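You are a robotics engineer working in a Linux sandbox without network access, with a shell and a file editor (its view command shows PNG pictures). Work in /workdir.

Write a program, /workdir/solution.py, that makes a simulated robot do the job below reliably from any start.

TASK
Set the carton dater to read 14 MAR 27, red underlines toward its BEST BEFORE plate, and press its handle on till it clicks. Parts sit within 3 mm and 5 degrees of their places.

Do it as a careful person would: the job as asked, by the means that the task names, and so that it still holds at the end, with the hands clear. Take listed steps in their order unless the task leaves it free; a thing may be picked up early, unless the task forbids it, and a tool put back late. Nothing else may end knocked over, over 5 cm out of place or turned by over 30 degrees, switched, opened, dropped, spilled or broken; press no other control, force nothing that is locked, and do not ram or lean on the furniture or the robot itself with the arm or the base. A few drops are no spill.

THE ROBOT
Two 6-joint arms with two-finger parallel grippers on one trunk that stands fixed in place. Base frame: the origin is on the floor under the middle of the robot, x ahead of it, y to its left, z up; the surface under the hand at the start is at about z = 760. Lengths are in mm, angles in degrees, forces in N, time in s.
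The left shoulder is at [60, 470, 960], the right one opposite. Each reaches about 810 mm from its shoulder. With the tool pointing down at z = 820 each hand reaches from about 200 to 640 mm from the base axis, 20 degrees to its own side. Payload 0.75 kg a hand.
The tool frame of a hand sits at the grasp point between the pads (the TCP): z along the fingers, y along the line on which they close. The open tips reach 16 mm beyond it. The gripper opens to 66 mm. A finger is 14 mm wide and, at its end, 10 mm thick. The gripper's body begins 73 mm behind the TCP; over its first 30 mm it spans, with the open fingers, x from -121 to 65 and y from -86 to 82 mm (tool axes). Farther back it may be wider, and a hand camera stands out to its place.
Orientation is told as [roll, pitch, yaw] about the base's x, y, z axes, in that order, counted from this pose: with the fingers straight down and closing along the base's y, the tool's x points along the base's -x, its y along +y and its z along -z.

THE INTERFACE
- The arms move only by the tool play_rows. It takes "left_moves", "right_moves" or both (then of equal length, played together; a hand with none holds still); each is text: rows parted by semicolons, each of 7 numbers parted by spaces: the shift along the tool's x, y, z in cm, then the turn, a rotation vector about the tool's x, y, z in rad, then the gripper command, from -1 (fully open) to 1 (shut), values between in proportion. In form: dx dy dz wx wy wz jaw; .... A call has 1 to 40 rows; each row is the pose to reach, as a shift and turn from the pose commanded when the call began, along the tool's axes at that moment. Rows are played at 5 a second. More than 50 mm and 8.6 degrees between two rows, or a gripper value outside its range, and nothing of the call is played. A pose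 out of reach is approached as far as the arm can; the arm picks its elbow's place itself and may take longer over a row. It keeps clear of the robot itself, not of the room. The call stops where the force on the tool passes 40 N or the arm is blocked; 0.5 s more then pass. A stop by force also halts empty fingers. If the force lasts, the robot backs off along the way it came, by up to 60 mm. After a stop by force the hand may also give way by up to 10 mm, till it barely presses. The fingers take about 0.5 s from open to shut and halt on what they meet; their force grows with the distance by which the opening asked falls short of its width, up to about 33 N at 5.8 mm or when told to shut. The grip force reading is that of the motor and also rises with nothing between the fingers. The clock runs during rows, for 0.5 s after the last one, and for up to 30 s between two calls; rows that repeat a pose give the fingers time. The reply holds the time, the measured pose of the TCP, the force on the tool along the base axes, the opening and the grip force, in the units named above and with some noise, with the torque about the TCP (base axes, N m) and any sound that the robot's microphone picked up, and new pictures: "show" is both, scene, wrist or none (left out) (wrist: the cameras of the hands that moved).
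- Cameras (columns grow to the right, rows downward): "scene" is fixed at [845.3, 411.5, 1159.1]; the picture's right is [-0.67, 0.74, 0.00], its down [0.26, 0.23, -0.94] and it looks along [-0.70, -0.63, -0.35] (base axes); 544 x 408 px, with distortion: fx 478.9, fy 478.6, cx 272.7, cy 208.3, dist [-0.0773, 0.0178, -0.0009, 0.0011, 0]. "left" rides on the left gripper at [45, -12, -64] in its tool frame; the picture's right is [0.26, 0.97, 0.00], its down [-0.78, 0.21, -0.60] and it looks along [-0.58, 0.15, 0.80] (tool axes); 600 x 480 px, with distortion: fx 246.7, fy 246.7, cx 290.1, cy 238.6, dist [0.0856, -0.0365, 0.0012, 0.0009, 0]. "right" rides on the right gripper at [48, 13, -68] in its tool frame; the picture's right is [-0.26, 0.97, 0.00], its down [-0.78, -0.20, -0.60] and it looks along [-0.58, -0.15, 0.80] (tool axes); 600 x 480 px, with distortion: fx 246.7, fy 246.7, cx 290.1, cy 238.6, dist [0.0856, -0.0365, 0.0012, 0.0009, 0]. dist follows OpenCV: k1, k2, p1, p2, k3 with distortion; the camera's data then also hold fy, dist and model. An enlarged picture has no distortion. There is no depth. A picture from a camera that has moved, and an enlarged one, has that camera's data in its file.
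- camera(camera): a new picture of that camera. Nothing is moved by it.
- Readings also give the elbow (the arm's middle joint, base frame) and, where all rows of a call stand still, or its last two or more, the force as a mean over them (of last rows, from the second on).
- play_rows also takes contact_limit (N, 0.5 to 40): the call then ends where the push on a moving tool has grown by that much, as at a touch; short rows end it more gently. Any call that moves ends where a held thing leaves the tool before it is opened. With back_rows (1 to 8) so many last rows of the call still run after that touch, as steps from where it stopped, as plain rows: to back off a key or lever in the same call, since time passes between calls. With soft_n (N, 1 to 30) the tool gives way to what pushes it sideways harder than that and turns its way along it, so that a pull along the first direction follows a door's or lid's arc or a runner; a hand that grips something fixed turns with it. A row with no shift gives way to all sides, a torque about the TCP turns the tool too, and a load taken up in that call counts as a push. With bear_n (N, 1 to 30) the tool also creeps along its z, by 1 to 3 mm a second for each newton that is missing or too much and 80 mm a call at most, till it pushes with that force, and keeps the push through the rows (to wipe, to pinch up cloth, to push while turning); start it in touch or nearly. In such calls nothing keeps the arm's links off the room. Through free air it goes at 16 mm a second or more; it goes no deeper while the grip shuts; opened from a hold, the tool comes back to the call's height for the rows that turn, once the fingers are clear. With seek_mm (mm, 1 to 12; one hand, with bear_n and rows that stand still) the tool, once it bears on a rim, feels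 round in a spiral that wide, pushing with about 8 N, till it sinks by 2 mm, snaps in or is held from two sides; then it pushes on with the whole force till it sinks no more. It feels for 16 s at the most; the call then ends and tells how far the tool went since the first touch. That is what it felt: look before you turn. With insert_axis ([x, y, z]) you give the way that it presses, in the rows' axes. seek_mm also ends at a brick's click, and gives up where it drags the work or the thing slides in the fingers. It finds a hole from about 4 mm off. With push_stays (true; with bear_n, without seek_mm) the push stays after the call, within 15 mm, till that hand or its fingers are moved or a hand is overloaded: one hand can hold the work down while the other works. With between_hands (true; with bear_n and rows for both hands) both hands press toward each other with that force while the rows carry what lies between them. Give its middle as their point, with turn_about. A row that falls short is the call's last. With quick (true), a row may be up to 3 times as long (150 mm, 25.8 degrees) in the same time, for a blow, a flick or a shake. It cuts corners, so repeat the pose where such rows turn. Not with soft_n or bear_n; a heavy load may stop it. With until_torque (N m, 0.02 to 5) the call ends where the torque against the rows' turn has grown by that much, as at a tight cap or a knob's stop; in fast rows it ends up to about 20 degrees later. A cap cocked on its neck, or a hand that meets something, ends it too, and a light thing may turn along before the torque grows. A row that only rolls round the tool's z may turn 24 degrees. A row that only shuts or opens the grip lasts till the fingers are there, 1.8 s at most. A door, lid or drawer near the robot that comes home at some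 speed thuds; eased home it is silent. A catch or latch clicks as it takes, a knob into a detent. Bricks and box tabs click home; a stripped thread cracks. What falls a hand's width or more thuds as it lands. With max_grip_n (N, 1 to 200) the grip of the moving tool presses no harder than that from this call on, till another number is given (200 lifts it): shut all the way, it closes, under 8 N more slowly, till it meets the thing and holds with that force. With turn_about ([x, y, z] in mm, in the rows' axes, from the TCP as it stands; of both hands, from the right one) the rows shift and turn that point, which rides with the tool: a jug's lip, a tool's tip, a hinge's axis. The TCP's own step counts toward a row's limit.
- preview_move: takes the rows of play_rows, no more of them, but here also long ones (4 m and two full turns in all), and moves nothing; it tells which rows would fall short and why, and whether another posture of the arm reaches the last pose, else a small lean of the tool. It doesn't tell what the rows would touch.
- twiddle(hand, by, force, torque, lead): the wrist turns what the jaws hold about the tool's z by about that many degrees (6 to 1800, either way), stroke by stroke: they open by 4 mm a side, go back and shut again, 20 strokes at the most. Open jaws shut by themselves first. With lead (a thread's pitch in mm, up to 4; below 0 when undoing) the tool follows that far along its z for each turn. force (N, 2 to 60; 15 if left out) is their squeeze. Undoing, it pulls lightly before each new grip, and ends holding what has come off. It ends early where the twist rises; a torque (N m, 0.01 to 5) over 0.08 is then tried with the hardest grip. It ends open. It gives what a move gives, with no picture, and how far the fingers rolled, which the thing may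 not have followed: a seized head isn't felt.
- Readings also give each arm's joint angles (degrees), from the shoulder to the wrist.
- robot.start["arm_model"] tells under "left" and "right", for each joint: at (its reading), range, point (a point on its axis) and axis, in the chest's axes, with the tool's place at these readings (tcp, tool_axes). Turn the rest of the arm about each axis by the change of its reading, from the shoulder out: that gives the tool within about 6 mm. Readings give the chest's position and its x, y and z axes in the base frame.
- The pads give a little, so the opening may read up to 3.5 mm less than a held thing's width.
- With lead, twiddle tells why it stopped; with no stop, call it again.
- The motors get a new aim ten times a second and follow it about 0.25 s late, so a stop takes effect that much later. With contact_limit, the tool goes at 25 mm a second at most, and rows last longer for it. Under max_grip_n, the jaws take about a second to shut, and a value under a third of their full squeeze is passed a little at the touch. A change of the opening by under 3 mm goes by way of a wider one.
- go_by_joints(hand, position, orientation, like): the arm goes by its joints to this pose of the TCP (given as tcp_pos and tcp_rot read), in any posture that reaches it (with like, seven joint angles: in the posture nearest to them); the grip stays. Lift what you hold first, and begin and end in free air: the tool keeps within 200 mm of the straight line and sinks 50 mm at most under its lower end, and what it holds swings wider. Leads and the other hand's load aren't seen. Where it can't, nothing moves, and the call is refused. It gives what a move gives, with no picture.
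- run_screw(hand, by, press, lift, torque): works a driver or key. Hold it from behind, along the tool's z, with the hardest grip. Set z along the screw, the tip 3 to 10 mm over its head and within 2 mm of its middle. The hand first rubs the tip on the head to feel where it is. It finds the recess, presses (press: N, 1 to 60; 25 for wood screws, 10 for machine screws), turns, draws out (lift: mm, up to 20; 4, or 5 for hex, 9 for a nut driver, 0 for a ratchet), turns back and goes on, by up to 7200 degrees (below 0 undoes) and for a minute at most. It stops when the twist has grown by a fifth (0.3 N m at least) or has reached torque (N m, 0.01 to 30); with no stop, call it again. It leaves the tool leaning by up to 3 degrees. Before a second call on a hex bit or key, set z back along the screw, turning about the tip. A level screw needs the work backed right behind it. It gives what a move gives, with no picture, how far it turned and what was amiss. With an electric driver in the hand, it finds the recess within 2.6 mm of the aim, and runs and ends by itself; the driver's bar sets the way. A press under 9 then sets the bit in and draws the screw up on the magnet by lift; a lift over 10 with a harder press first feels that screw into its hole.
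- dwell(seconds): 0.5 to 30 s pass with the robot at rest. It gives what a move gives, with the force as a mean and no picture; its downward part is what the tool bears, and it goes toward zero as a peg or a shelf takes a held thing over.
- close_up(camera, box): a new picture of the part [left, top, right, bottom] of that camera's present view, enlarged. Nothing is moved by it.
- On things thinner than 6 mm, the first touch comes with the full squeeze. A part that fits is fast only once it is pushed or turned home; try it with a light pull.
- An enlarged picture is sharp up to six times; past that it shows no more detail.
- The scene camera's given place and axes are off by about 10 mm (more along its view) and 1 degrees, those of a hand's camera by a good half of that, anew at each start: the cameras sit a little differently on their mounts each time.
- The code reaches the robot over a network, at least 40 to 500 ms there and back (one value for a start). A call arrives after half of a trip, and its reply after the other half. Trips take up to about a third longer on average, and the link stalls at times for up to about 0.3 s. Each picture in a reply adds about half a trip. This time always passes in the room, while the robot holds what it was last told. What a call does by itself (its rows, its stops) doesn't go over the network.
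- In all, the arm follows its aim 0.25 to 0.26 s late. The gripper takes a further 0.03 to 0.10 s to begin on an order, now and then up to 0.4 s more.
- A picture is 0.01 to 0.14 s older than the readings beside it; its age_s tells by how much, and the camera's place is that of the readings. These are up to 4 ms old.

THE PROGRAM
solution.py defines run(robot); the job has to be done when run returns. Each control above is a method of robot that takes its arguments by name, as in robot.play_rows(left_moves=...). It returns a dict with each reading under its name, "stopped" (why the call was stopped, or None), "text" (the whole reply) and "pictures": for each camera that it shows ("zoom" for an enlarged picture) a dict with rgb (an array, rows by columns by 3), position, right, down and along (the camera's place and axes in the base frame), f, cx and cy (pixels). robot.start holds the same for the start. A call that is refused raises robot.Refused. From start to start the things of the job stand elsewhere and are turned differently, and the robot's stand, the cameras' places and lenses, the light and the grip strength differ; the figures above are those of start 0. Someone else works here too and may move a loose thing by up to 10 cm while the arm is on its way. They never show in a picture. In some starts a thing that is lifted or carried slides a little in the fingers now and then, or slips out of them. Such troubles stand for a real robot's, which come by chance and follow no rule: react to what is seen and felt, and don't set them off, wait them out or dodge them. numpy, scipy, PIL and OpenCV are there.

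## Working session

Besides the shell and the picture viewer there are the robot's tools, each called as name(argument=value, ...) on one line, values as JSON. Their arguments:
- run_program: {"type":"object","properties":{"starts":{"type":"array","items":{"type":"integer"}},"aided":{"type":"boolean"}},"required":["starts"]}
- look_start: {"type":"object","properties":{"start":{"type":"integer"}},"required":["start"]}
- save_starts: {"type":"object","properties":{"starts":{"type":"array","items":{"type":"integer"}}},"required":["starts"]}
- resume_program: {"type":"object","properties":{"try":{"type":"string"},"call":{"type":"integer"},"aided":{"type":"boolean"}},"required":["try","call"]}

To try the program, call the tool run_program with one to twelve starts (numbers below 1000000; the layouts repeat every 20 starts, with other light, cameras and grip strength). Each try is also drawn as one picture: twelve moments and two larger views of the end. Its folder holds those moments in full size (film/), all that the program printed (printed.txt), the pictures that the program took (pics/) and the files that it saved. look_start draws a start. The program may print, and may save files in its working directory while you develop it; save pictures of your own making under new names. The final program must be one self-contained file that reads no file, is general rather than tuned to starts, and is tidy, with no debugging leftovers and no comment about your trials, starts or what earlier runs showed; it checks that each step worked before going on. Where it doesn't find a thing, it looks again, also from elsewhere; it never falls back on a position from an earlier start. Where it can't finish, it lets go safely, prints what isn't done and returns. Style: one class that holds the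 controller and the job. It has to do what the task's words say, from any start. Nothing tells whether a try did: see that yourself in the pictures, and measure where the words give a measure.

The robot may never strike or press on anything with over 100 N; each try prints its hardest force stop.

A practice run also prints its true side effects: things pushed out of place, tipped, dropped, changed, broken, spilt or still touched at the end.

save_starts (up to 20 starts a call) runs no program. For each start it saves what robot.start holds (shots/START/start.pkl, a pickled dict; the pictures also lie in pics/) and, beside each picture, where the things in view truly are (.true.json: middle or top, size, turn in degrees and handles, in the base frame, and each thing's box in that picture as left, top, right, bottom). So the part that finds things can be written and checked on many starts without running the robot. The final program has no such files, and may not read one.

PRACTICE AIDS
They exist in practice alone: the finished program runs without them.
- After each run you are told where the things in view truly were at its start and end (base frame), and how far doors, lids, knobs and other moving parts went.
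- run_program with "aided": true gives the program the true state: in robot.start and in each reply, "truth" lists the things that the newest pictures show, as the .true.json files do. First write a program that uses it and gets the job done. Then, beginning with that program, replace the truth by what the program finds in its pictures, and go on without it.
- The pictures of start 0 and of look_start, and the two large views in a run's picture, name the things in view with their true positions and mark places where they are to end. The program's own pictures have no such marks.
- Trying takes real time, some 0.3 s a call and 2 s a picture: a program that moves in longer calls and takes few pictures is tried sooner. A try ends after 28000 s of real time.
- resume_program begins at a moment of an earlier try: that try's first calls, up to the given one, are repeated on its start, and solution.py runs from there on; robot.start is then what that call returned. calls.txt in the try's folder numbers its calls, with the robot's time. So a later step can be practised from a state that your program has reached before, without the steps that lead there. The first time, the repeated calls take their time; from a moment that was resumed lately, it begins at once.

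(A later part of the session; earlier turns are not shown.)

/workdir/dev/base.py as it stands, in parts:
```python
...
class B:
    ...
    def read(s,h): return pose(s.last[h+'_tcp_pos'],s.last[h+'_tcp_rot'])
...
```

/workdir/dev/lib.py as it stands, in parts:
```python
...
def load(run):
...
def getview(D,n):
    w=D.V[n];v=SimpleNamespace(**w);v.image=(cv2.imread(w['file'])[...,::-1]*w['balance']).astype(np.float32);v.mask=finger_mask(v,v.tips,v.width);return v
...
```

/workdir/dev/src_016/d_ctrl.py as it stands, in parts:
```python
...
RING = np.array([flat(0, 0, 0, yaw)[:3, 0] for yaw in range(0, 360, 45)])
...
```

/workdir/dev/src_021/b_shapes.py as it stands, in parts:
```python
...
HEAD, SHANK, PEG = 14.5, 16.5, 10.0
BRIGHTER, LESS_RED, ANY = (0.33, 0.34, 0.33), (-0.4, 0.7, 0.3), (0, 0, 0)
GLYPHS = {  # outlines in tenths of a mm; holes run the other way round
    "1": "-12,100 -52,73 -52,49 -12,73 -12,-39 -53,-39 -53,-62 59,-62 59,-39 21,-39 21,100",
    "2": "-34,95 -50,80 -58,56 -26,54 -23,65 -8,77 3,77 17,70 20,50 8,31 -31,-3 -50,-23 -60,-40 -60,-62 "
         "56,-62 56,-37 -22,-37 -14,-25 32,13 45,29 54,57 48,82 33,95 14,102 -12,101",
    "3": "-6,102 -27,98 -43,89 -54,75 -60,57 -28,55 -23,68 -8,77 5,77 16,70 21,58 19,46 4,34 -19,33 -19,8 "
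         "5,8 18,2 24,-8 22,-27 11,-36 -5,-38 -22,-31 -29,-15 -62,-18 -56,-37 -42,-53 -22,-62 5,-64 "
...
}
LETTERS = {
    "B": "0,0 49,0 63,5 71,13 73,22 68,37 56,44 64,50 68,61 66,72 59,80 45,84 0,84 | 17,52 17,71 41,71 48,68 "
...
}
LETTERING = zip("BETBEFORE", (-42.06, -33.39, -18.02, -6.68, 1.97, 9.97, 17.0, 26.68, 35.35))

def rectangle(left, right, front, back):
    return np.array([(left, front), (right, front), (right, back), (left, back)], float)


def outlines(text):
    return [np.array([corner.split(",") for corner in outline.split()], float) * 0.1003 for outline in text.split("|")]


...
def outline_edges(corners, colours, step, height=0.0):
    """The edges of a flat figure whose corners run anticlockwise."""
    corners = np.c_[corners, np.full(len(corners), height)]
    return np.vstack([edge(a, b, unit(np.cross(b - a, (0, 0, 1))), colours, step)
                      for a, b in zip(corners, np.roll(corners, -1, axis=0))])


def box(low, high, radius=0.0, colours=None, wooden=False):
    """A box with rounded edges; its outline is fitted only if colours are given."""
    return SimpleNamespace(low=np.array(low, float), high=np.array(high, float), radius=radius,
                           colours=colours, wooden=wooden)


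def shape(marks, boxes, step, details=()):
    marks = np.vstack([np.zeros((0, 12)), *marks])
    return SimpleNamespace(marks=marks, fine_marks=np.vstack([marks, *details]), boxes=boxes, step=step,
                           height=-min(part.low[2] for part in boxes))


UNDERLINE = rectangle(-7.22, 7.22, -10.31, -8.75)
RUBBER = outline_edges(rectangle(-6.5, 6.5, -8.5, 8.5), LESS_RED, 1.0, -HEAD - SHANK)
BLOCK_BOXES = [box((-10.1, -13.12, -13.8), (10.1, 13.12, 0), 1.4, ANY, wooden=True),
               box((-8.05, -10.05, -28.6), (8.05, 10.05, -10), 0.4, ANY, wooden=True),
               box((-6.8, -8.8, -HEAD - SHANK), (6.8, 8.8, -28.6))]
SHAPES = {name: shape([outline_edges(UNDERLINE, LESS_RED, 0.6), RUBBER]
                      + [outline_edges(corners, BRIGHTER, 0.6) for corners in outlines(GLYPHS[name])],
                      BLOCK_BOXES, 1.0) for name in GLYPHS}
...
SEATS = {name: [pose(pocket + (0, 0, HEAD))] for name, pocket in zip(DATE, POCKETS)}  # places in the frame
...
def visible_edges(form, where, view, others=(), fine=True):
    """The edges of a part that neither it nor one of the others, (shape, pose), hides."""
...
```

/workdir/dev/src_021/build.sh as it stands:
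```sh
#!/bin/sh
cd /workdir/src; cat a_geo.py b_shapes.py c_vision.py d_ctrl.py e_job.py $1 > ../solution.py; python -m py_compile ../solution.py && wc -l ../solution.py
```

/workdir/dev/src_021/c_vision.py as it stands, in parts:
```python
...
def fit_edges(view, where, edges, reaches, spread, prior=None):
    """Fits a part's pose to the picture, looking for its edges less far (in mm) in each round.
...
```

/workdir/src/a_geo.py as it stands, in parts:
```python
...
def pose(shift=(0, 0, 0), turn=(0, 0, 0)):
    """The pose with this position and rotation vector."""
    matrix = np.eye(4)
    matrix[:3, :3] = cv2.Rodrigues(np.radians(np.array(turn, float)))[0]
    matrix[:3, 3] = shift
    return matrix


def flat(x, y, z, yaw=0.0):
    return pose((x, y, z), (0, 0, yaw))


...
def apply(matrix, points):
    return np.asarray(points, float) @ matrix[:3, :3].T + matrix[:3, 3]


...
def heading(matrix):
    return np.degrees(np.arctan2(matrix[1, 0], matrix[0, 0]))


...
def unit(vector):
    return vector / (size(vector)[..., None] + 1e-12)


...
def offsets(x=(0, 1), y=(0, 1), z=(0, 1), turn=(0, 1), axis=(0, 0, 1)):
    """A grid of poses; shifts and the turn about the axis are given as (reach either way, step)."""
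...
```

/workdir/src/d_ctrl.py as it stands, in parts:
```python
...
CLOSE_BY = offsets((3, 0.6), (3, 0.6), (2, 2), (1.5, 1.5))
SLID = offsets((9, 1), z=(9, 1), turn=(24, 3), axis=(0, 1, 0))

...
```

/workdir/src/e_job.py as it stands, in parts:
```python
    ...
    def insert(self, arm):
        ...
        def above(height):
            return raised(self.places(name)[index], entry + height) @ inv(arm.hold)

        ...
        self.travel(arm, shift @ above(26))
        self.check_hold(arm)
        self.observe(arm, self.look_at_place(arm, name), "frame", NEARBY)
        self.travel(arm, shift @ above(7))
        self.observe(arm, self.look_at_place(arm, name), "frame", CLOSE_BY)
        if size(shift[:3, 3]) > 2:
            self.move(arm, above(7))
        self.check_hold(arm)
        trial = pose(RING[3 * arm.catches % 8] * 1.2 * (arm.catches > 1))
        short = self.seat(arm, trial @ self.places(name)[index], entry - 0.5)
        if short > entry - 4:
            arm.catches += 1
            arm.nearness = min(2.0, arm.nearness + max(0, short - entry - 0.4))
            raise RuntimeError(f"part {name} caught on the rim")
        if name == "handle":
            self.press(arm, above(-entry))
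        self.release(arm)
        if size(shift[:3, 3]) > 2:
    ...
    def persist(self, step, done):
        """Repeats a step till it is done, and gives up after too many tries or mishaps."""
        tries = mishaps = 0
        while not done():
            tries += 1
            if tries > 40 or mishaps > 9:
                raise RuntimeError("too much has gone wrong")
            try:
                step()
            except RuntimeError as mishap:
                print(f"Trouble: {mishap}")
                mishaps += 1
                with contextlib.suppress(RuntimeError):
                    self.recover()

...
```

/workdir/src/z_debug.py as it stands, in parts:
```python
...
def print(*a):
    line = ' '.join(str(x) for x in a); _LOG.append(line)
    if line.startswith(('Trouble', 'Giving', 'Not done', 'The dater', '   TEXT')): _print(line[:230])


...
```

```bash
cd /workdir/dev; cat > t59.py <<'E'
from lib import *
import re
def mk(name,s,new=True):
    if not new: return SHAPES[name]
    U=rectangle(-7.03*s,7.03*s,-10.32*s,-8.76*s)
    B=[box(np.array((-9.7,-12.91,-13.93))*s,np.array((9.7,12.91,0))*s,.73,ANY,True),box(np.array((-7.6,-9.9,-29.3))*s,np.array((7.6,9.9,-10))*s,.1,ANY,True),box((-6.8,-8.8,-31),(6.8,8.8,-29.3*s))]
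    return shape([outline_edges(U,LESS_RED,.6),RUBBER]+[outline_edges(c*(.98*s,1.002*s),BRIGHTER,.6) for c in outlines(GLYPHS[name])],B,1.0)
R=[]
for d in sorted(glob.glob('/workdir/runs/02[23]_*')):
    if not os.path.exists(d+'/dbg.pkl'): continue
    D=load(os.path.basename(d));F={(n,k):f for n,k,f in D.fits}
    for m in re.finditer(r'pic (\d+) track (\S+) .*\n  pic (\d+) track frame.*\n   error',open(d+'/log.txt').read()):
        n,name,nf=int(m[1]),m[2],int(m[3])
        if name=='handle': continue
        v=getview(D,n);T=F[n,name].pose;place=F[nf,'frame'].pose@SEATS[name][0];oth=[(SHAPES['frame'],F[nf,'frame'].pose)];ray=unit((T-v.pose)[:3,3]);row=[np.degrees(np.arccos(-ray[2]))]
        for s,new in((1,False),(1,True),(1.01,True)):
            g=SimpleNamespace(pose=T);form=mk(name,s,new)
            for reaches in((1.2,.8),(.7,.4,.4)): g=fit_edges(v,g.pose,visible_edges(form,g.pose,v,oth),reaches,(8,8,8,2,2,8))
            e=(g.pose-place)[:3,3];row+=[e@unit(ray*(1,1,0)),e[2],g.score]
        R.append(row)
R=np.array(R)
for lo,hi in((0,15),(15,30),(30,45),(45,70)):
    Q=R[(R[:,0]>lo)&(R[:,0]<=hi)]
    if len(Q): print(lo,len(Q),'mean',Q.mean(0),'\n       sd',Q.std(0))
E
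OMP_NUM_THREADS=1 python t59.py
```

```text
0 4 mean [10.69 -0.01 -0.48  0.96 -0.16  0.3   0.99  0.05 -0.82  1.  ] 
       sd [1.67 0.37 0.38 0.03 0.28 0.07 0.01 0.28 0.1  0.  ]
15 57 mean [23.69  0.02 -0.33  0.97 -0.31  0.42  0.97  0.14 -0.6   0.99] 
       sd [1.9  0.42 0.56 0.03 0.38 0.38 0.04 0.38 0.37 0.02]
30 29 mean [36.12 -0.06 -0.13  0.95 -0.39  0.32  0.95  0.25 -0.57  0.98] 
       sd [2.87 0.37 0.33 0.05 0.34 0.27 0.05 0.33 0.23 0.02]
45 5 mean [47.88 -0.05  0.01  0.96 -0.13  0.05  0.97  0.6  -0.61  0.99] 
       sd [0.64 0.25 0.16 0.06 0.16 0.1  0.05 0.17 0.12 0.02]
```

```bash
cd /workdir; cp -r src dev/src_023; cd src; python - <<'E'
import re,textwrap
def sub(f,a,b):
    s=open(f).read();assert s.count(a)==1,(f,a,s.count(a));open(f,'w').write(s.replace(a,b))
s=open('b_shapes.py').read()
a=s.index('GLYPHS = {');b=s.index('LETTERS = {');c=s.index('LETTERING = ')
ns={};exec(s[a:c],ns)
def table(title,D,sx,sy):
    out=title+'\n'
    for k,t in D.items():
        t=re.sub(r'(-?\d+),(-?\d+)',lambda m:'%d,%d'%(round(int(m[1])*sx),round(int(m[2])*sy)),t)
        head=f'    "{k}": ';L=textwrap.wrap(t,112-len(head),break_on_hyphens=False)
        out+='\n'.join((head if i==0 else ' '*len(head))+'"'+l+('",' if i==len(L)-1 else ' "') for i,l in enumerate(L))+'\n'
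    return out+'}\n'
s=s[:a]+table('GLYPHS = {  # outlines in tenths of a mm; holes run the other way round',ns['GLYPHS'],.988,1.010)+table('LETTERS = {',ns['LETTERS'],1,1)+s[c:]
open('b_shapes.py','w').write(s)
sub('b_shapes.py','float) * 0.1003 for','float) / 10 for')
sub('b_shapes.py','rectangle(-7.22, 7.22, -10.31, -8.75)','rectangle(-7.07, 7.07, -10.37, -8.8)')
sub('b_shapes.py','''box((-10.1, -13.12, -13.8), (10.1, 13.12, 0), 1.4, ANY, wooden=True),
               box((-8.05, -10.05, -28.6), (8.05, 10.05, -10), 0.4, ANY, wooden=True),
               box((-6.8, -8.8, -HEAD - SHANK), (6.8, 8.8, -28.6))]''','''box((-9.75, -12.97, -14), (9.75, 12.97, 0), 0.73, ANY, wooden=True),
               box((-7.65, -9.95, -29.4), (7.65, 9.95, -10), 0.1, ANY, wooden=True),
               box((-6.8, -8.8, -HEAD - SHANK), (6.8, 8.8, -29.4))]''')
sub('d_ctrl.py','''SLID = offsets(''','''TRIALS = ((0, 0), (0, 0), (1.3, 0), (-1.3, 0), (0, 1.3), (0, -1.3), (2.2, 0), (-2.2, 0))  # aims at a hole, in turn
SLID = offsets(''')
sub('e_job.py','''        trial = pose(RING[3 * arm.catches % 8] * 1.2 * (arm.catches > 1))
''','''        trial = pose(apply(flat(0, 0, 0, heading(above(0))), (*TRIALS[arm.catches % len(TRIALS)], 0)))
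''')
sub('e_job.py','mishaps > 9','mishaps > 11')
E
sed -n 10,45p b_shapes.py; cd ../dev; sed -i 's/for s,new in((1,False),(1,True),(1.01,True)):/for s,new in((1,False),):/' t59.py; OMP_NUM_THREADS=1 python t59.py; ls t4*.py | xargs grep -l find_fallen
```

```text
BRIGHTER, LESS_RED, ANY = (0.33, 0.34, 0.33), (-0.4, 0.7, 0.3), (0, 0, 0)
GLYPHS = {  # outlines in tenths of a mm; holes run the other way round
    "1": "-12,101 -51,74 -51,49 -12,74 -12,-39 -52,-39 -52,-63 58,-63 58,-39 21,-39 21,101",
    "2": "-34,96 -49,81 -57,57 -26,55 -23,66 -8,78 3,78 17,71 20,50 8,31 -31,-3 -49,-23 -59,-40 -59,-63 55,-63 "
         "55,-37 -22,-37 -14,-25 32,13 44,29 53,58 47,83 33,96 14,103 -12,102",
    "3": "-6,103 -27,99 -42,90 -53,76 -59,58 -28,56 -23,69 -8,78 5,78 16,71 21,59 19,46 4,34 -19,33 -19,8 5,8 "
         "18,2 24,-8 22,-27 11,-36 -5,-38 -22,-31 -29,-15 -61,-18 -55,-37 -41,-54 -22,-63 5,-65 36,-57 54,-34 "
         "55,-6 45,10 19,22 35,27 51,48 52,65 47,82 36,94 18,101",
    "4": "11,71 11,-6 -38,-6 | 41,101 6,101 -63,-6 -63,-29 11,-29 11,-63 41,-63 41,-29 64,-29 64,-6 41,-6",
    "7": "54,101 -57,101 -57,75 25,75 -5,30 -21,-2 -31,-34 -34,-63 0,-63 3,-32 12,-1 26,29 54,76",
    "9": "-6,78 6,77 15,71 23,49 18,28 -1,18 -18,23 -26,43 -22,67 | -7,103 -35,95 -49,81 -57,58 -57,32 -45,9 "
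         "-22,-5 6,-2 24,11 20,-21 12,-34 0,-39 -16,-36 -26,-23 -55,-27 -48,-45 -22,-64 0,-65 27,-57 45,-35 55,0 "
         "56,35 49,70 41,86 19,100",
    "MAR": "3,32 11,9 -5,9 | 45,31 65,31 69,27 69,21 64,17 45,17 | -29,39 -41,39 -53,1 -65,39 -79,39 -79,-11 "
           "-70,-11 -70,26 -57,-11 -50,-11 -38,26 -38,-11 -29,-11 | -3,39 -21,-11 -11,-11 -7,2 13,2 18,-11 28,-11 "
           "9,39 | 36,39 36,-11 45,-11 45,9 58,9 70,-11 81,-11 68,10 75,14 79,21 79,29 76,35 66,39",
    "MAY": "9,32 17,9 1,9 | -25,40 -39,40 -51,1 -64,40 -78,40 -78,-13 -69,-13 -69,26 -55,-13 -47,-13 -34,26 "
           "-34,-13 -25,-13 | 16,40 3,40 -17,-13 -6,-13 -1,1 20,1 25,-13 35,-13 | 82,40 71,40 57,17 44,40 34,40 "
           "52,9 52,-13 62,-13 62,9",
}
LETTERS = {
    "B": "0,0 49,0 63,5 71,13 73,22 68,37 56,44 64,50 68,61 66,72 59,80 45,84 0,84 | 17,52 17,71 41,71 48,68 "
         "51,61 49,55 44,52 | 17,14 17,37 45,37 52,34 55,26 53,18 46,14",
    "E": "0,0 67,0 67,14 17,14 17,35 61,35 61,49 17,49 17,71 64,71 64,84 0,84",
    "F": "0,0 17,0 17,30 60,30 60,44 17,44 17,71 61,71 61,84 0,84",
    "O": "42,-2 64,4 78,17 84,42 78,67 64,80 42,86 20,80 6,67 0,42 6,17 20,4 | 42,12 27,17 19,28 17,42 19,57 "
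         "27,68 42,73 56,68 64,57 66,42 64,28 56,17",
    "R": "0,0 17,0 17,32 37,32 56,0 75,0 54,35 67,44 71,59 66,76 47,84 0,84 | 17,46 17,71 45,71 54,64 54,53 46,46",
    "T": "26,0 44,0 44,71 70,71 70,84 0,84 0,71 26,71",
}
LETTERING = zip("BETBEFORE", (-42.06, -33.39, -18.02, -6.68, 1.97, 9.97, 17.0, 26.68, 35.35))


def rectangle(left, right, front, back):
    return np.array([(left, front), (right, front), (right, back), (left, back)], float)

0 4 mean [10.69 -0.05 -0.27  0.98] 
       sd [1.67 0.29 0.09 0.01]
15 57 mean [23.69 -0.09 -0.08  0.97] 
       sd [1.9  0.38 0.38 0.04]
30 29 mean [36.12 -0.09 -0.1   0.96] 
       sd [2.87 0.33 0.24 0.04]
45 5 mean [47.88  0.17 -0.22  0.99] 
       sd [0.64 0.15 0.12 0.02]
t40.py
```

```bash
cd /workdir; ls; ls src dev | head -120; cat src/build.sh; wc -l src/*.py
```

```text
__pycache__
dev
pics
runs
shots
solution.py
src
start0
dev:
a.png
b.png
base.py
blocks.pkl
cal.py
calib.pkl
geo1.py
geofit.py
glyphs.pkl
kin.py
lib.py
m_left.png
m_right.png
m_scene.png
mock.py
mont.py
o1.txt
o2.txt
plan.py
plan2.py
plate.pkl
plot.py
reach.py
sh.py
sheet.py
src_016
src_017
src_021
src_023
st.sh
t1.py
t10.py
t11.py
t12.py
t13.py
t14.py
t15.py
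t16.py
t17.py
t18.py
t19.py
t2.py
t20.py
t21.py
t22.py
t23.py
t3.py
t30.py
t31.py
t32.py
t33.py
t34.py
t35.py
t36.py
t4.py
t40.py
t41.py
t42.py
t43.py
t44.py
t45.py
t46.py
t47.py
t48.py
t49.py
t5.py
t50.py
t51.py
t52.py
t53.py
t54.py
t55.py
t56.py
t57.py
t58.py
t59.py
t6.py
t7.py
t8.py
t9.py
tops.pkl
tri.py
vis.py

src:
a_geo.py
b_shapes.py
build.sh
c_vision.py
d_ctrl.py
e_job.py
e_test.py
t_drop.py
t_fine.py
t_fric.py
t_review.py
t_right.py
t_slip.py
z_debug.py
#!/bin/sh
cd /workdir/src; cat a_geo.py b_shapes.py c_vision.py d_ctrl.py e_job.py $1 > ../solution.py; python -m py_compile ../solution.py && wc -l ../solution.py
  130 src/a_geo.py
  187 src/b_shapes.py
  291 src/c_vision.py
  614 src/d_ctrl.py
  317 src/e_job.py
   58 src/e_test.py
   44 src/t_drop.py
   53 src/t_fine.py
   24 src/t_fric.py
   13 src/t_review.py
   24 src/t_right.py
   47 src/t_slip.py
  112 src/z_debug.py
 1914 total
```

```bash
cd /workdir; cat src/a_geo.py src/b_shapes.py
```

```text
"""Sets the carton dater to 14 MAR 27 and presses its handle on.

Each hand's camera and joint readings are first calibrated on the type case and the frame. Every
part is then measured from close by, fitting its edges in an enlarged picture, before it is taken
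and before it is put in. A part that the hand at the frame cannot reach is passed over by way of a
free place on the table. Lengths are in mm, angles in degrees, poses are 4 x 4 matrices.
"""
import contextlib
import itertools
from types import SimpleNamespace

import cv2
import numpy as np
from scipy.optimize import least_squares
from scipy.spatial.transform import Rotation

# ---------------------------------------------------------------------------------- geometry


def pose(shift=(0, 0, 0), turn=(0, 0, 0)):
    """The pose with this position and rotation vector."""
    matrix = np.eye(4)
    matrix[:3, :3] = cv2.Rodrigues(np.radians(np.array(turn, float)))[0]
    matrix[:3, 3] = shift
    return matrix


def flat(x, y, z, yaw=0.0):
    return pose((x, y, z), (0, 0, yaw))


def inv(matrix):
    result = np.eye(4)
    result[:3, :3] = matrix[:3, :3].T
    result[:3, 3] = -matrix[:3, :3].T @ matrix[:3, 3]
    return result


def apply(matrix, points):
    return np.asarray(points, float) @ matrix[:3, :3].T + matrix[:3, 3]


def twist(matrix):
    """Position and rotation vector of a pose, as six numbers."""
    return np.r_[matrix[:3, 3], Rotation.from_matrix(matrix[:3, :3]).as_rotvec(degrees=True)]


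def raised(matrix, height):
    return pose((0, 0, height)) @ matrix


def heading(matrix):
    return np.degrees(np.arctan2(matrix[1, 0], matrix[0, 0]))


def lean(matrix):
    """The angle between a pose's z axis and the vertical."""
    return np.degrees(np.arccos(np.clip(matrix[2, 2], -1, 1)))


def askew(matrix):
    return bool(lean(matrix) > 6)


def levelled(matrix):
    return flat(*matrix[:3, 3], heading(matrix))


def size(vector):
    return np.linalg.norm(vector, axis=-1)


def unit(vector):
    return vector / (size(vector)[..., None] + 1e-12)


RING = np.array([flat(0, 0, 0, yaw)[:3, 0] for yaw in range(0, 360, 45)])  # eight level directions


def offsets(x=(0, 1), y=(0, 1), z=(0, 1), turn=(0, 1), axis=(0, 0, 1)):
    """A grid of poses; shifts and the turn about the axis are given as (reach either way, step)."""
    axes = [np.arange(-reach, reach + step / 2, step) for reach, step in (x, y, z, turn)]
    grid = np.array(list(itertools.product(*axes)))
    poses = np.tile(np.eye(4), (len(grid), 1, 1))
    poses[:, :3, :3] = Rotation.from_rotvec(grid[:, 3:] * axis, degrees=True).as_matrix()
    poses[:, :3, 3] = grid[:, :3]
    return poses


# -------------------------------------------------------------------------------------- arms

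HANDS = ("left", "right")
SIDE = {"left": 1, "right": -1}
SHOULDER = {hand: np.array([60.0, 470.0 * SIDE[hand], 960.0]) for hand in HANDS}
UPPER_ARM, ELBOW_SET, FOREARM, WRIST = 305.85, 11.227, 300.0, 199.75
DOWN = pose(turn=(0, 180, 0))
TIPS = pose((3.7, 0, 16))  # the middle between the fingertips, in the tool's frame
RANGES = np.array([(-170, -100, 20, -170, 8, -172), (170, 69, 170, 170, 123, 172)])
FRICTION = np.array([0.17, 1.2, 0.4, 0.18, 0.25, 0.2])  # degrees by which a joint trails


def forward(hand, joints):
    """The tool's pose at these joint angles."""
    waist, shoulder, elbow, roll, pitch, spin = joints
    return (pose(SHOULDER[hand], (0, 0, waist)) @ pose(turn=(0, shoulder + ELBOW_SET, 0))
            @ pose((0, 0, UPPER_ARM), (0, elbow - ELBOW_SET, 0)) @ pose((0, 0, FOREARM), (0, 0, roll))
            @ pose(turn=(0, pitch, 0)) @ pose((0, 0, WRIST), (0, 0, spin)))


def backward(hand, tool):
    """The joint angles for this pose of the tool; beyond reach the arm is straight."""
    wrist = tool[:3, 3] - WRIST * tool[:3, 2] - SHOULDER[hand]
    span = size(wrist)
    inner = np.arccos(np.clip((UPPER_ARM**2 + span**2 - FOREARM**2) / (2 * UPPER_ARM * span), -1, 1))
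    bend = np.arccos(np.clip((span**2 - UPPER_ARM**2 - FOREARM**2) / (2 * UPPER_ARM * FOREARM), -1, 1))
    waist = np.degrees(np.arctan2(wrist[1], wrist[0]))
    shoulder = np.degrees(np.arctan2(size(wrist[:2]), wrist[2]) - inner) - ELBOW_SET
    elbow = np.degrees(bend) + ELBOW_SET
    rest = inv(flat(0, 0, 0, waist) @ pose(turn=(0, shoulder + elbow, 0))) @ tool
    wrist_angles = np.arctan2([rest[1, 2], size(rest[:2, 2]), rest[2, 1]],
                              [rest[0, 2], rest[2, 2], -rest[2, 0]])
    return np.r_[waist, shoulder, elbow, np.degrees(wrist_angles)]


def read_pose(reply, hand):
    tool = pose(reply[hand + "_tcp_pos"])
    tool[:3, :3] = Rotation.from_euler("xyz", reply[hand + "_tcp_rot"], degrees=True).as_matrix()
    return tool @ DOWN


# ------------------------------------------------------------------------------------- parts
# A part's origin is the middle of its top. Its edges are rows of twelve numbers: a point, the
# edge's direction, the way out across it, and a mix of colours that grows along that way (zeros
# where the background is unknown).

TABLE = 760.0
DATE = ("1", "4", "MAR", "2", "7")
POCKETS = [np.array([x, 6.0, 0.0]) for x in (-44, -22, 0, 22, 44)]
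HEAD, SHANK, PEG = 14.5, 16.5, 10.0
BRIGHTER, LESS_RED, ANY = (0.33, 0.34, 0.33), (-0.4, 0.7, 0.3), (0, 0, 0)
GLYPHS = {  # outlines in tenths of a mm; holes run the other way round
    "1": "-12,101 -51,74 -51,49 -12,74 -12,-39 -52,-39 -52,-63 58,-63 58,-39 21,-39 21,101",
    "2": "-34,96 -49,81 -57,57 -26,55 -23,66 -8,78 3,78 17,71 20,50 8,31 -31,-3 -49,-23 -59,-40 -59,-63 55,-63 "
         "55,-37 -22,-37 -14,-25 32,13 44,29 53,58 47,83 33,96 14,103 -12,102",
    "3": "-6,103 -27,99 -42,90 -53,76 -59,58 -28,56 -23,69 -8,78 5,78 16,71 21,59 19,46 4,34 -19,33 -19,8 5,8 "
         "18,2 24,-8 22,-27 11,-36 -5,-38 -22,-31 -29,-15 -61,-18 -55,-37 -41,-54 -22,-63 5,-65 36,-57 54,-34 "
         "55,-6 45,10 19,22 35,27 51,48 52,65 47,82 36,94 18,101",
    "4": "11,71 11,-6 -38,-6 | 41,101 6,101 -63,-6 -63,-29 11,-29 11,-63 41,-63 41,-29 64,-29 64,-6 41,-6",
    "7": "54,101 -57,101 -57,75 25,75 -5,30 -21,-2 -31,-34 -34,-63 0,-63 3,-32 12,-1 26,29 54,76",
    "9": "-6,78 6,77 15,71 23,49 18,28 -1,18 -18,23 -26,43 -22,67 | -7,103 -35,95 -49,81 -57,58 -57,32 -45,9 "
         "-22,-5 6,-2 24,11 20,-21 12,-34 0,-39 -16,-36 -26,-23 -55,-27 -48,-45 -22,-64 0,-65 27,-57 45,-35 55,0 "
         "56,35 49,70 41,86 19,100",
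    "MAR": "3,32 11,9 -5,9 | 45,31 65,31 69,27 69,21 64,17 45,17 | -29,39 -41,39 -53,1 -65,39 -79,39 -79,-11 "
           "-70,-11 -70,26 -57,-11 -50,-11 -38,26 -38,-11 -29,-11 | -3,39 -21,-11 -11,-11 -7,2 13,2 18,-11 28,-11 "
           "9,39 | 36,39 36,-11 45,-11 45,9 58,9 70,-11 81,-11 68,10 75,14 79,21 79,29 76,35 66,39",
    "MAY": "9,32 17,9 1,9 | -25,40 -39,40 -51,1 -64,40 -78,40 -78,-13 -69,-13 -69,26 -55,-13 -47,-13 -34,26 "
           "-34,-13 -25,-13 | 16,40 3,40 -17,-13 -6,-13 -1,1 20,1 25,-13 35,-13 | 82,40 71,40 57,17 44,40 34,40 "
           "52,9 52,-13 62,-13 62,9",
}
LETTERS = {
    "B": "0,0 49,0 63,5 71,13 73,22 68,37 56,44 64,50 68,61 66,72 59,80 45,84 0,84 | 17,52 17,71 41,71 48,68 "
         "51,61 49,55 44,52 | 17,14 17,37 45,37 52,34 55,26 53,18 46,14",
    "E": "0,0 67,0 67,14 17,14 17,35 61,35 61,49 17,49 17,71 64,71 64,84 0,84",
    "F": "0,0 17,0 17,30 60,30 60,44 17,44 17,71 61,71 61,84 0,84",
    "O": "42,-2 64,4 78,17 84,42 78,67 64,80 42,86 20,80 6,67 0,42 6,17 20,4 | 42,12 27,17 19,28 17,42 19,57 "
         "27,68 42,73 56,68 64,57 66,42 64,28 56,17",
    "R": "0,0 17,0 17,32 37,32 56,0 75,0 54,35 67,44 71,59 66,76 47,84 0,84 | 17,46 17,71 45,71 54,64 54,53 46,46",
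    "T": "26,0 44,0 44,71 70,71 70,84 0,84 0,71 26,71",
}
LETTERING = zip("BETBEFORE", (-42.06, -33.39, -18.02, -6.68, 1.97, 9.97, 17.0, 26.68, 35.35))


def rectangle(left, right, front, back):
    return np.array([(left, front), (right, front), (right, back), (left, back)], float)


def outlines(text):
    return [np.array([corner.split(",") for corner in outline.split()], float) / 10 for outline in text.split("|")]


def edge(start, end, out, colours, step):
    start, end = np.array(start, float), np.array(end, float)
    count = max(1, int(size(end - start) / step))
    along = (np.arange(count)[:, None] + 1) / (count + 1)
    return np.c_[start + along * (end - start), np.tile(np.r_[unit(end - start), out, colours], (count, 1))]


def outline_edges(corners, colours, step, height=0.0):
    """The edges of a flat figure whose corners run anticlockwise."""
    corners = np.c_[corners, np.full(len(corners), height)]
    return np.vstack([edge(a, b, unit(np.cross(b - a, (0, 0, 1))), colours, step)
                      for a, b in zip(corners, np.roll(corners, -1, axis=0))])


def box(low, high, radius=0.0, colours=None, wooden=False):
    """A box with rounded edges; its outline is fitted only if colours are given."""
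    return SimpleNamespace(low=np.array(low, float), high=np.array(high, float), radius=radius,
                           colours=colours, wooden=wooden)


def shape(marks, boxes, step, details=()):
    marks = np.vstack([np.zeros((0, 12)), *marks])
    return SimpleNamespace(marks=marks, fine_marks=np.vstack([marks, *details]), boxes=boxes, step=step,
                           height=-min(part.low[2] for part in boxes))


UNDERLINE = rectangle(-7.07, 7.07, -10.37, -8.8)
RUBBER = outline_edges(rectangle(-6.5, 6.5, -8.5, 8.5), LESS_RED, 1.0, -HEAD - SHANK)
BLOCK_BOXES = [box((-9.75, -12.97, -14), (9.75, 12.97, 0), 0.73, ANY, wooden=True),
               box((-7.65, -9.95, -29.4), (7.65, 9.95, -10), 0.1, ANY, wooden=True),
               box((-6.8, -8.8, -HEAD - SHANK), (6.8, 8.8, -29.4))]
SHAPES = {name: shape([outline_edges(UNDERLINE, LESS_RED, 0.6), RUBBER]
                      + [outline_edges(corners, BRIGHTER, 0.6) for corners in outlines(GLYPHS[name])],
                      BLOCK_BOXES, 1.0) for name in GLYPHS}
BLANK = shape([RUBBER], BLOCK_BOXES, 1.0)  # a fallen block, whose glyph may be either way round
SHAPES["frame"] = shape(
    [outline_edges(rectangle(-50, 50, -28, -13.05), LESS_RED, 1.5, 0.2)]
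    + [outline_edges(rectangle(-8.77, 8.77, -10.8, 10.8) + pocket[:2], BRIGHTER, 1.5) for pocket in POCKETS],
    [box((-80, -30, -18), (80, 30, 0)), box((-72, 2, 0), (-64, 10, PEG)), box((64, 2, 0), (72, 10, PEG))], 1.5,
    [outline_edges(corners + (x, -24.75), -np.array(LESS_RED), 1.3, 0.2)
     for letter, x in LETTERING for corners in outlines(LETTERS[letter])])
SHAPES["case"] = shape([], [box((-88, -58, -14), (88, 58, 0), 0.5, BRIGHTER)], 3.0)
SHAPES["handle"] = shape([], [
    box((-60, -9.85, -19.2), (60, 9.85, 0), 4.5, (-1, 1, 0)),
    box((-53.7, -4.8, -47), (-44.4, 4.8, -19), 0.5, BRIGHTER), box((44.4, -4.8, -47), (53.7, 4.8, -19), 0.5, BRIGHTER),
    box((-78, -14, -52.1), (78, 14, -46.8), 0.3, (1, -0.5, 0)),
    box((-78, -18, -67.1), (-58.2, 18, -52.5), 0.5, BRIGHTER), box((58.2, -18, -67.1), (78, 18, -52.5), 0.5, BRIGHTER),
], 1.5)
SEATS = {name: [pose(pocket + (0, 0, HEAD))] for name, pocket in zip(DATE, POCKETS)}  # places in the frame
SEATS["handle"] = [flat(0, 6, SHAPES["handle"].height, yaw) for yaw in (0, 180)]


def frame_with(names):
    """The shape of the frame with these blocks in it."""
    frame, head = SimpleNamespace(**vars(SHAPES["frame"])), BLOCK_BOXES[0]
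    for seat in (SEATS[name][0][:3, 3] for name in names if name in DATE):
        frame.boxes = frame.boxes + [box(head.low + seat, head.high + seat, wooden=True)]
        frame.marks = np.r_[frame.marks, outline_edges(UNDERLINE + seat[:2], LESS_RED, 2.5, HEAD)]
    return frame


def corners(boxes, margin=0.0):
    return np.array([corner for part in boxes
                     for corner in itertools.product(*zip(part.low - margin, part.high + margin))])


def distance(points, part):
    """How near the points come to a box."""
    return size(np.maximum(np.maximum(part.low - points, points - part.high) + part.radius, 0)).min() - part.radius


def gap(points, form, where):
    """How near the points come to a part."""
    points = apply(inv(where), points)
    return min(distance(points, part) for part in form.boxes)


def silhouette(part, eye, step, creases):
    """The outline of a box as it is seen from the eye, and if asked the creases within it."""
    low, high = part.low + part.radius, part.high - part.radius
    edges = [np.zeros((0, 12))]
    for axis in range(3):
        across = np.eye(3)[[(axis + 1) % 3, (axis + 2) % 3]]
        for signs in itertools.product((-1, 1), repeat=2):
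            faces = across * np.array(signs)[:, None]
            start = np.where(faces.sum(0) > 0, high, low)
            facing = faces @ (eye - start) > part.radius
            if facing[0] != facing[1] or (creases and facing[0]):
                out = unit(np.cross(np.eye(3)[axis], eye - start))
                out *= np.sign(out @ faces.sum(0))
                start = start + part.radius * (unit(faces.sum(0)) if facing.all() else out)
                edges.append(edge(start, start + (high - low) * np.eye(3)[axis], out, part.colours, step))
    return np.vstack(edges)


def behind(part, eye, points, margin):
    """Which points a box, grown by the margin, hides from the eye."""
    rays = points - eye + 1e-9
    near, far = (part.low - margin - eye) / rays, (part.high + margin - eye) / rays
    entry, leave = np.minimum(near, far).max(1), np.maximum(near, far).min(1)
    return (entry < leave) & (entry < 1) & (leave > 0)


def visible_edges(form, where, view, others=(), fine=True):
    """The edges of a part that neither it nor one of the others, (shape, pose), hides."""
    eye = apply(inv(where), view.pose[:3, 3])
    groups = [(None, form.fine_marks if fine else form.marks)]
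    groups += [(part, silhouette(part, eye, form.step, part.wooden and lean(where) > 50))
               for part in form.boxes if part.colours is not None]
    edges = np.vstack([rows[~np.any([behind(part, eye, rows[:, :3], -0.1 if owner is None else 0.3)
                                     & (part is not owner) for part in form.boxes], axis=0)]
                       for owner, rows in groups])
    for other, other_pose in others:
        for part in other.boxes:
            edges = edges[~behind(part, apply(inv(other_pose), view.pose[:3, 3]),
                                  apply(inv(other_pose) @ where, edges[:, :3]), 0.6)]
    return edges


def finger_lines(width, length):
    """For each finger, the four corners of its outline in the frame of the tips."""
    for side in (1, -1):
        far = np.array([-4.98, side * (width - 0.26) / 2, 0])
        near = far + (9.96, side * 1.46, 0)
        yield side, np.array([far + length * np.array([-0.32, side * 0.08, -1]), far, near,
                              near + length * np.array([0.22, side * 0.40, -1])])


def finger_edges(width):
    edges = []
    for side, (far_root, far, near, near_root) in finger_lines(width, 20):
        edges += [edge(far, far + (9.96, 0, 0), (0, -side, 1), BRIGHTER, 0.8),
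                  edge(far, far_root, (0, -side, 0), BRIGHTER, 1.4),
                  edge(near, near_root, (1, 0, 1), BRIGHTER, 1.4)]
    return np.vstack(edges)
```

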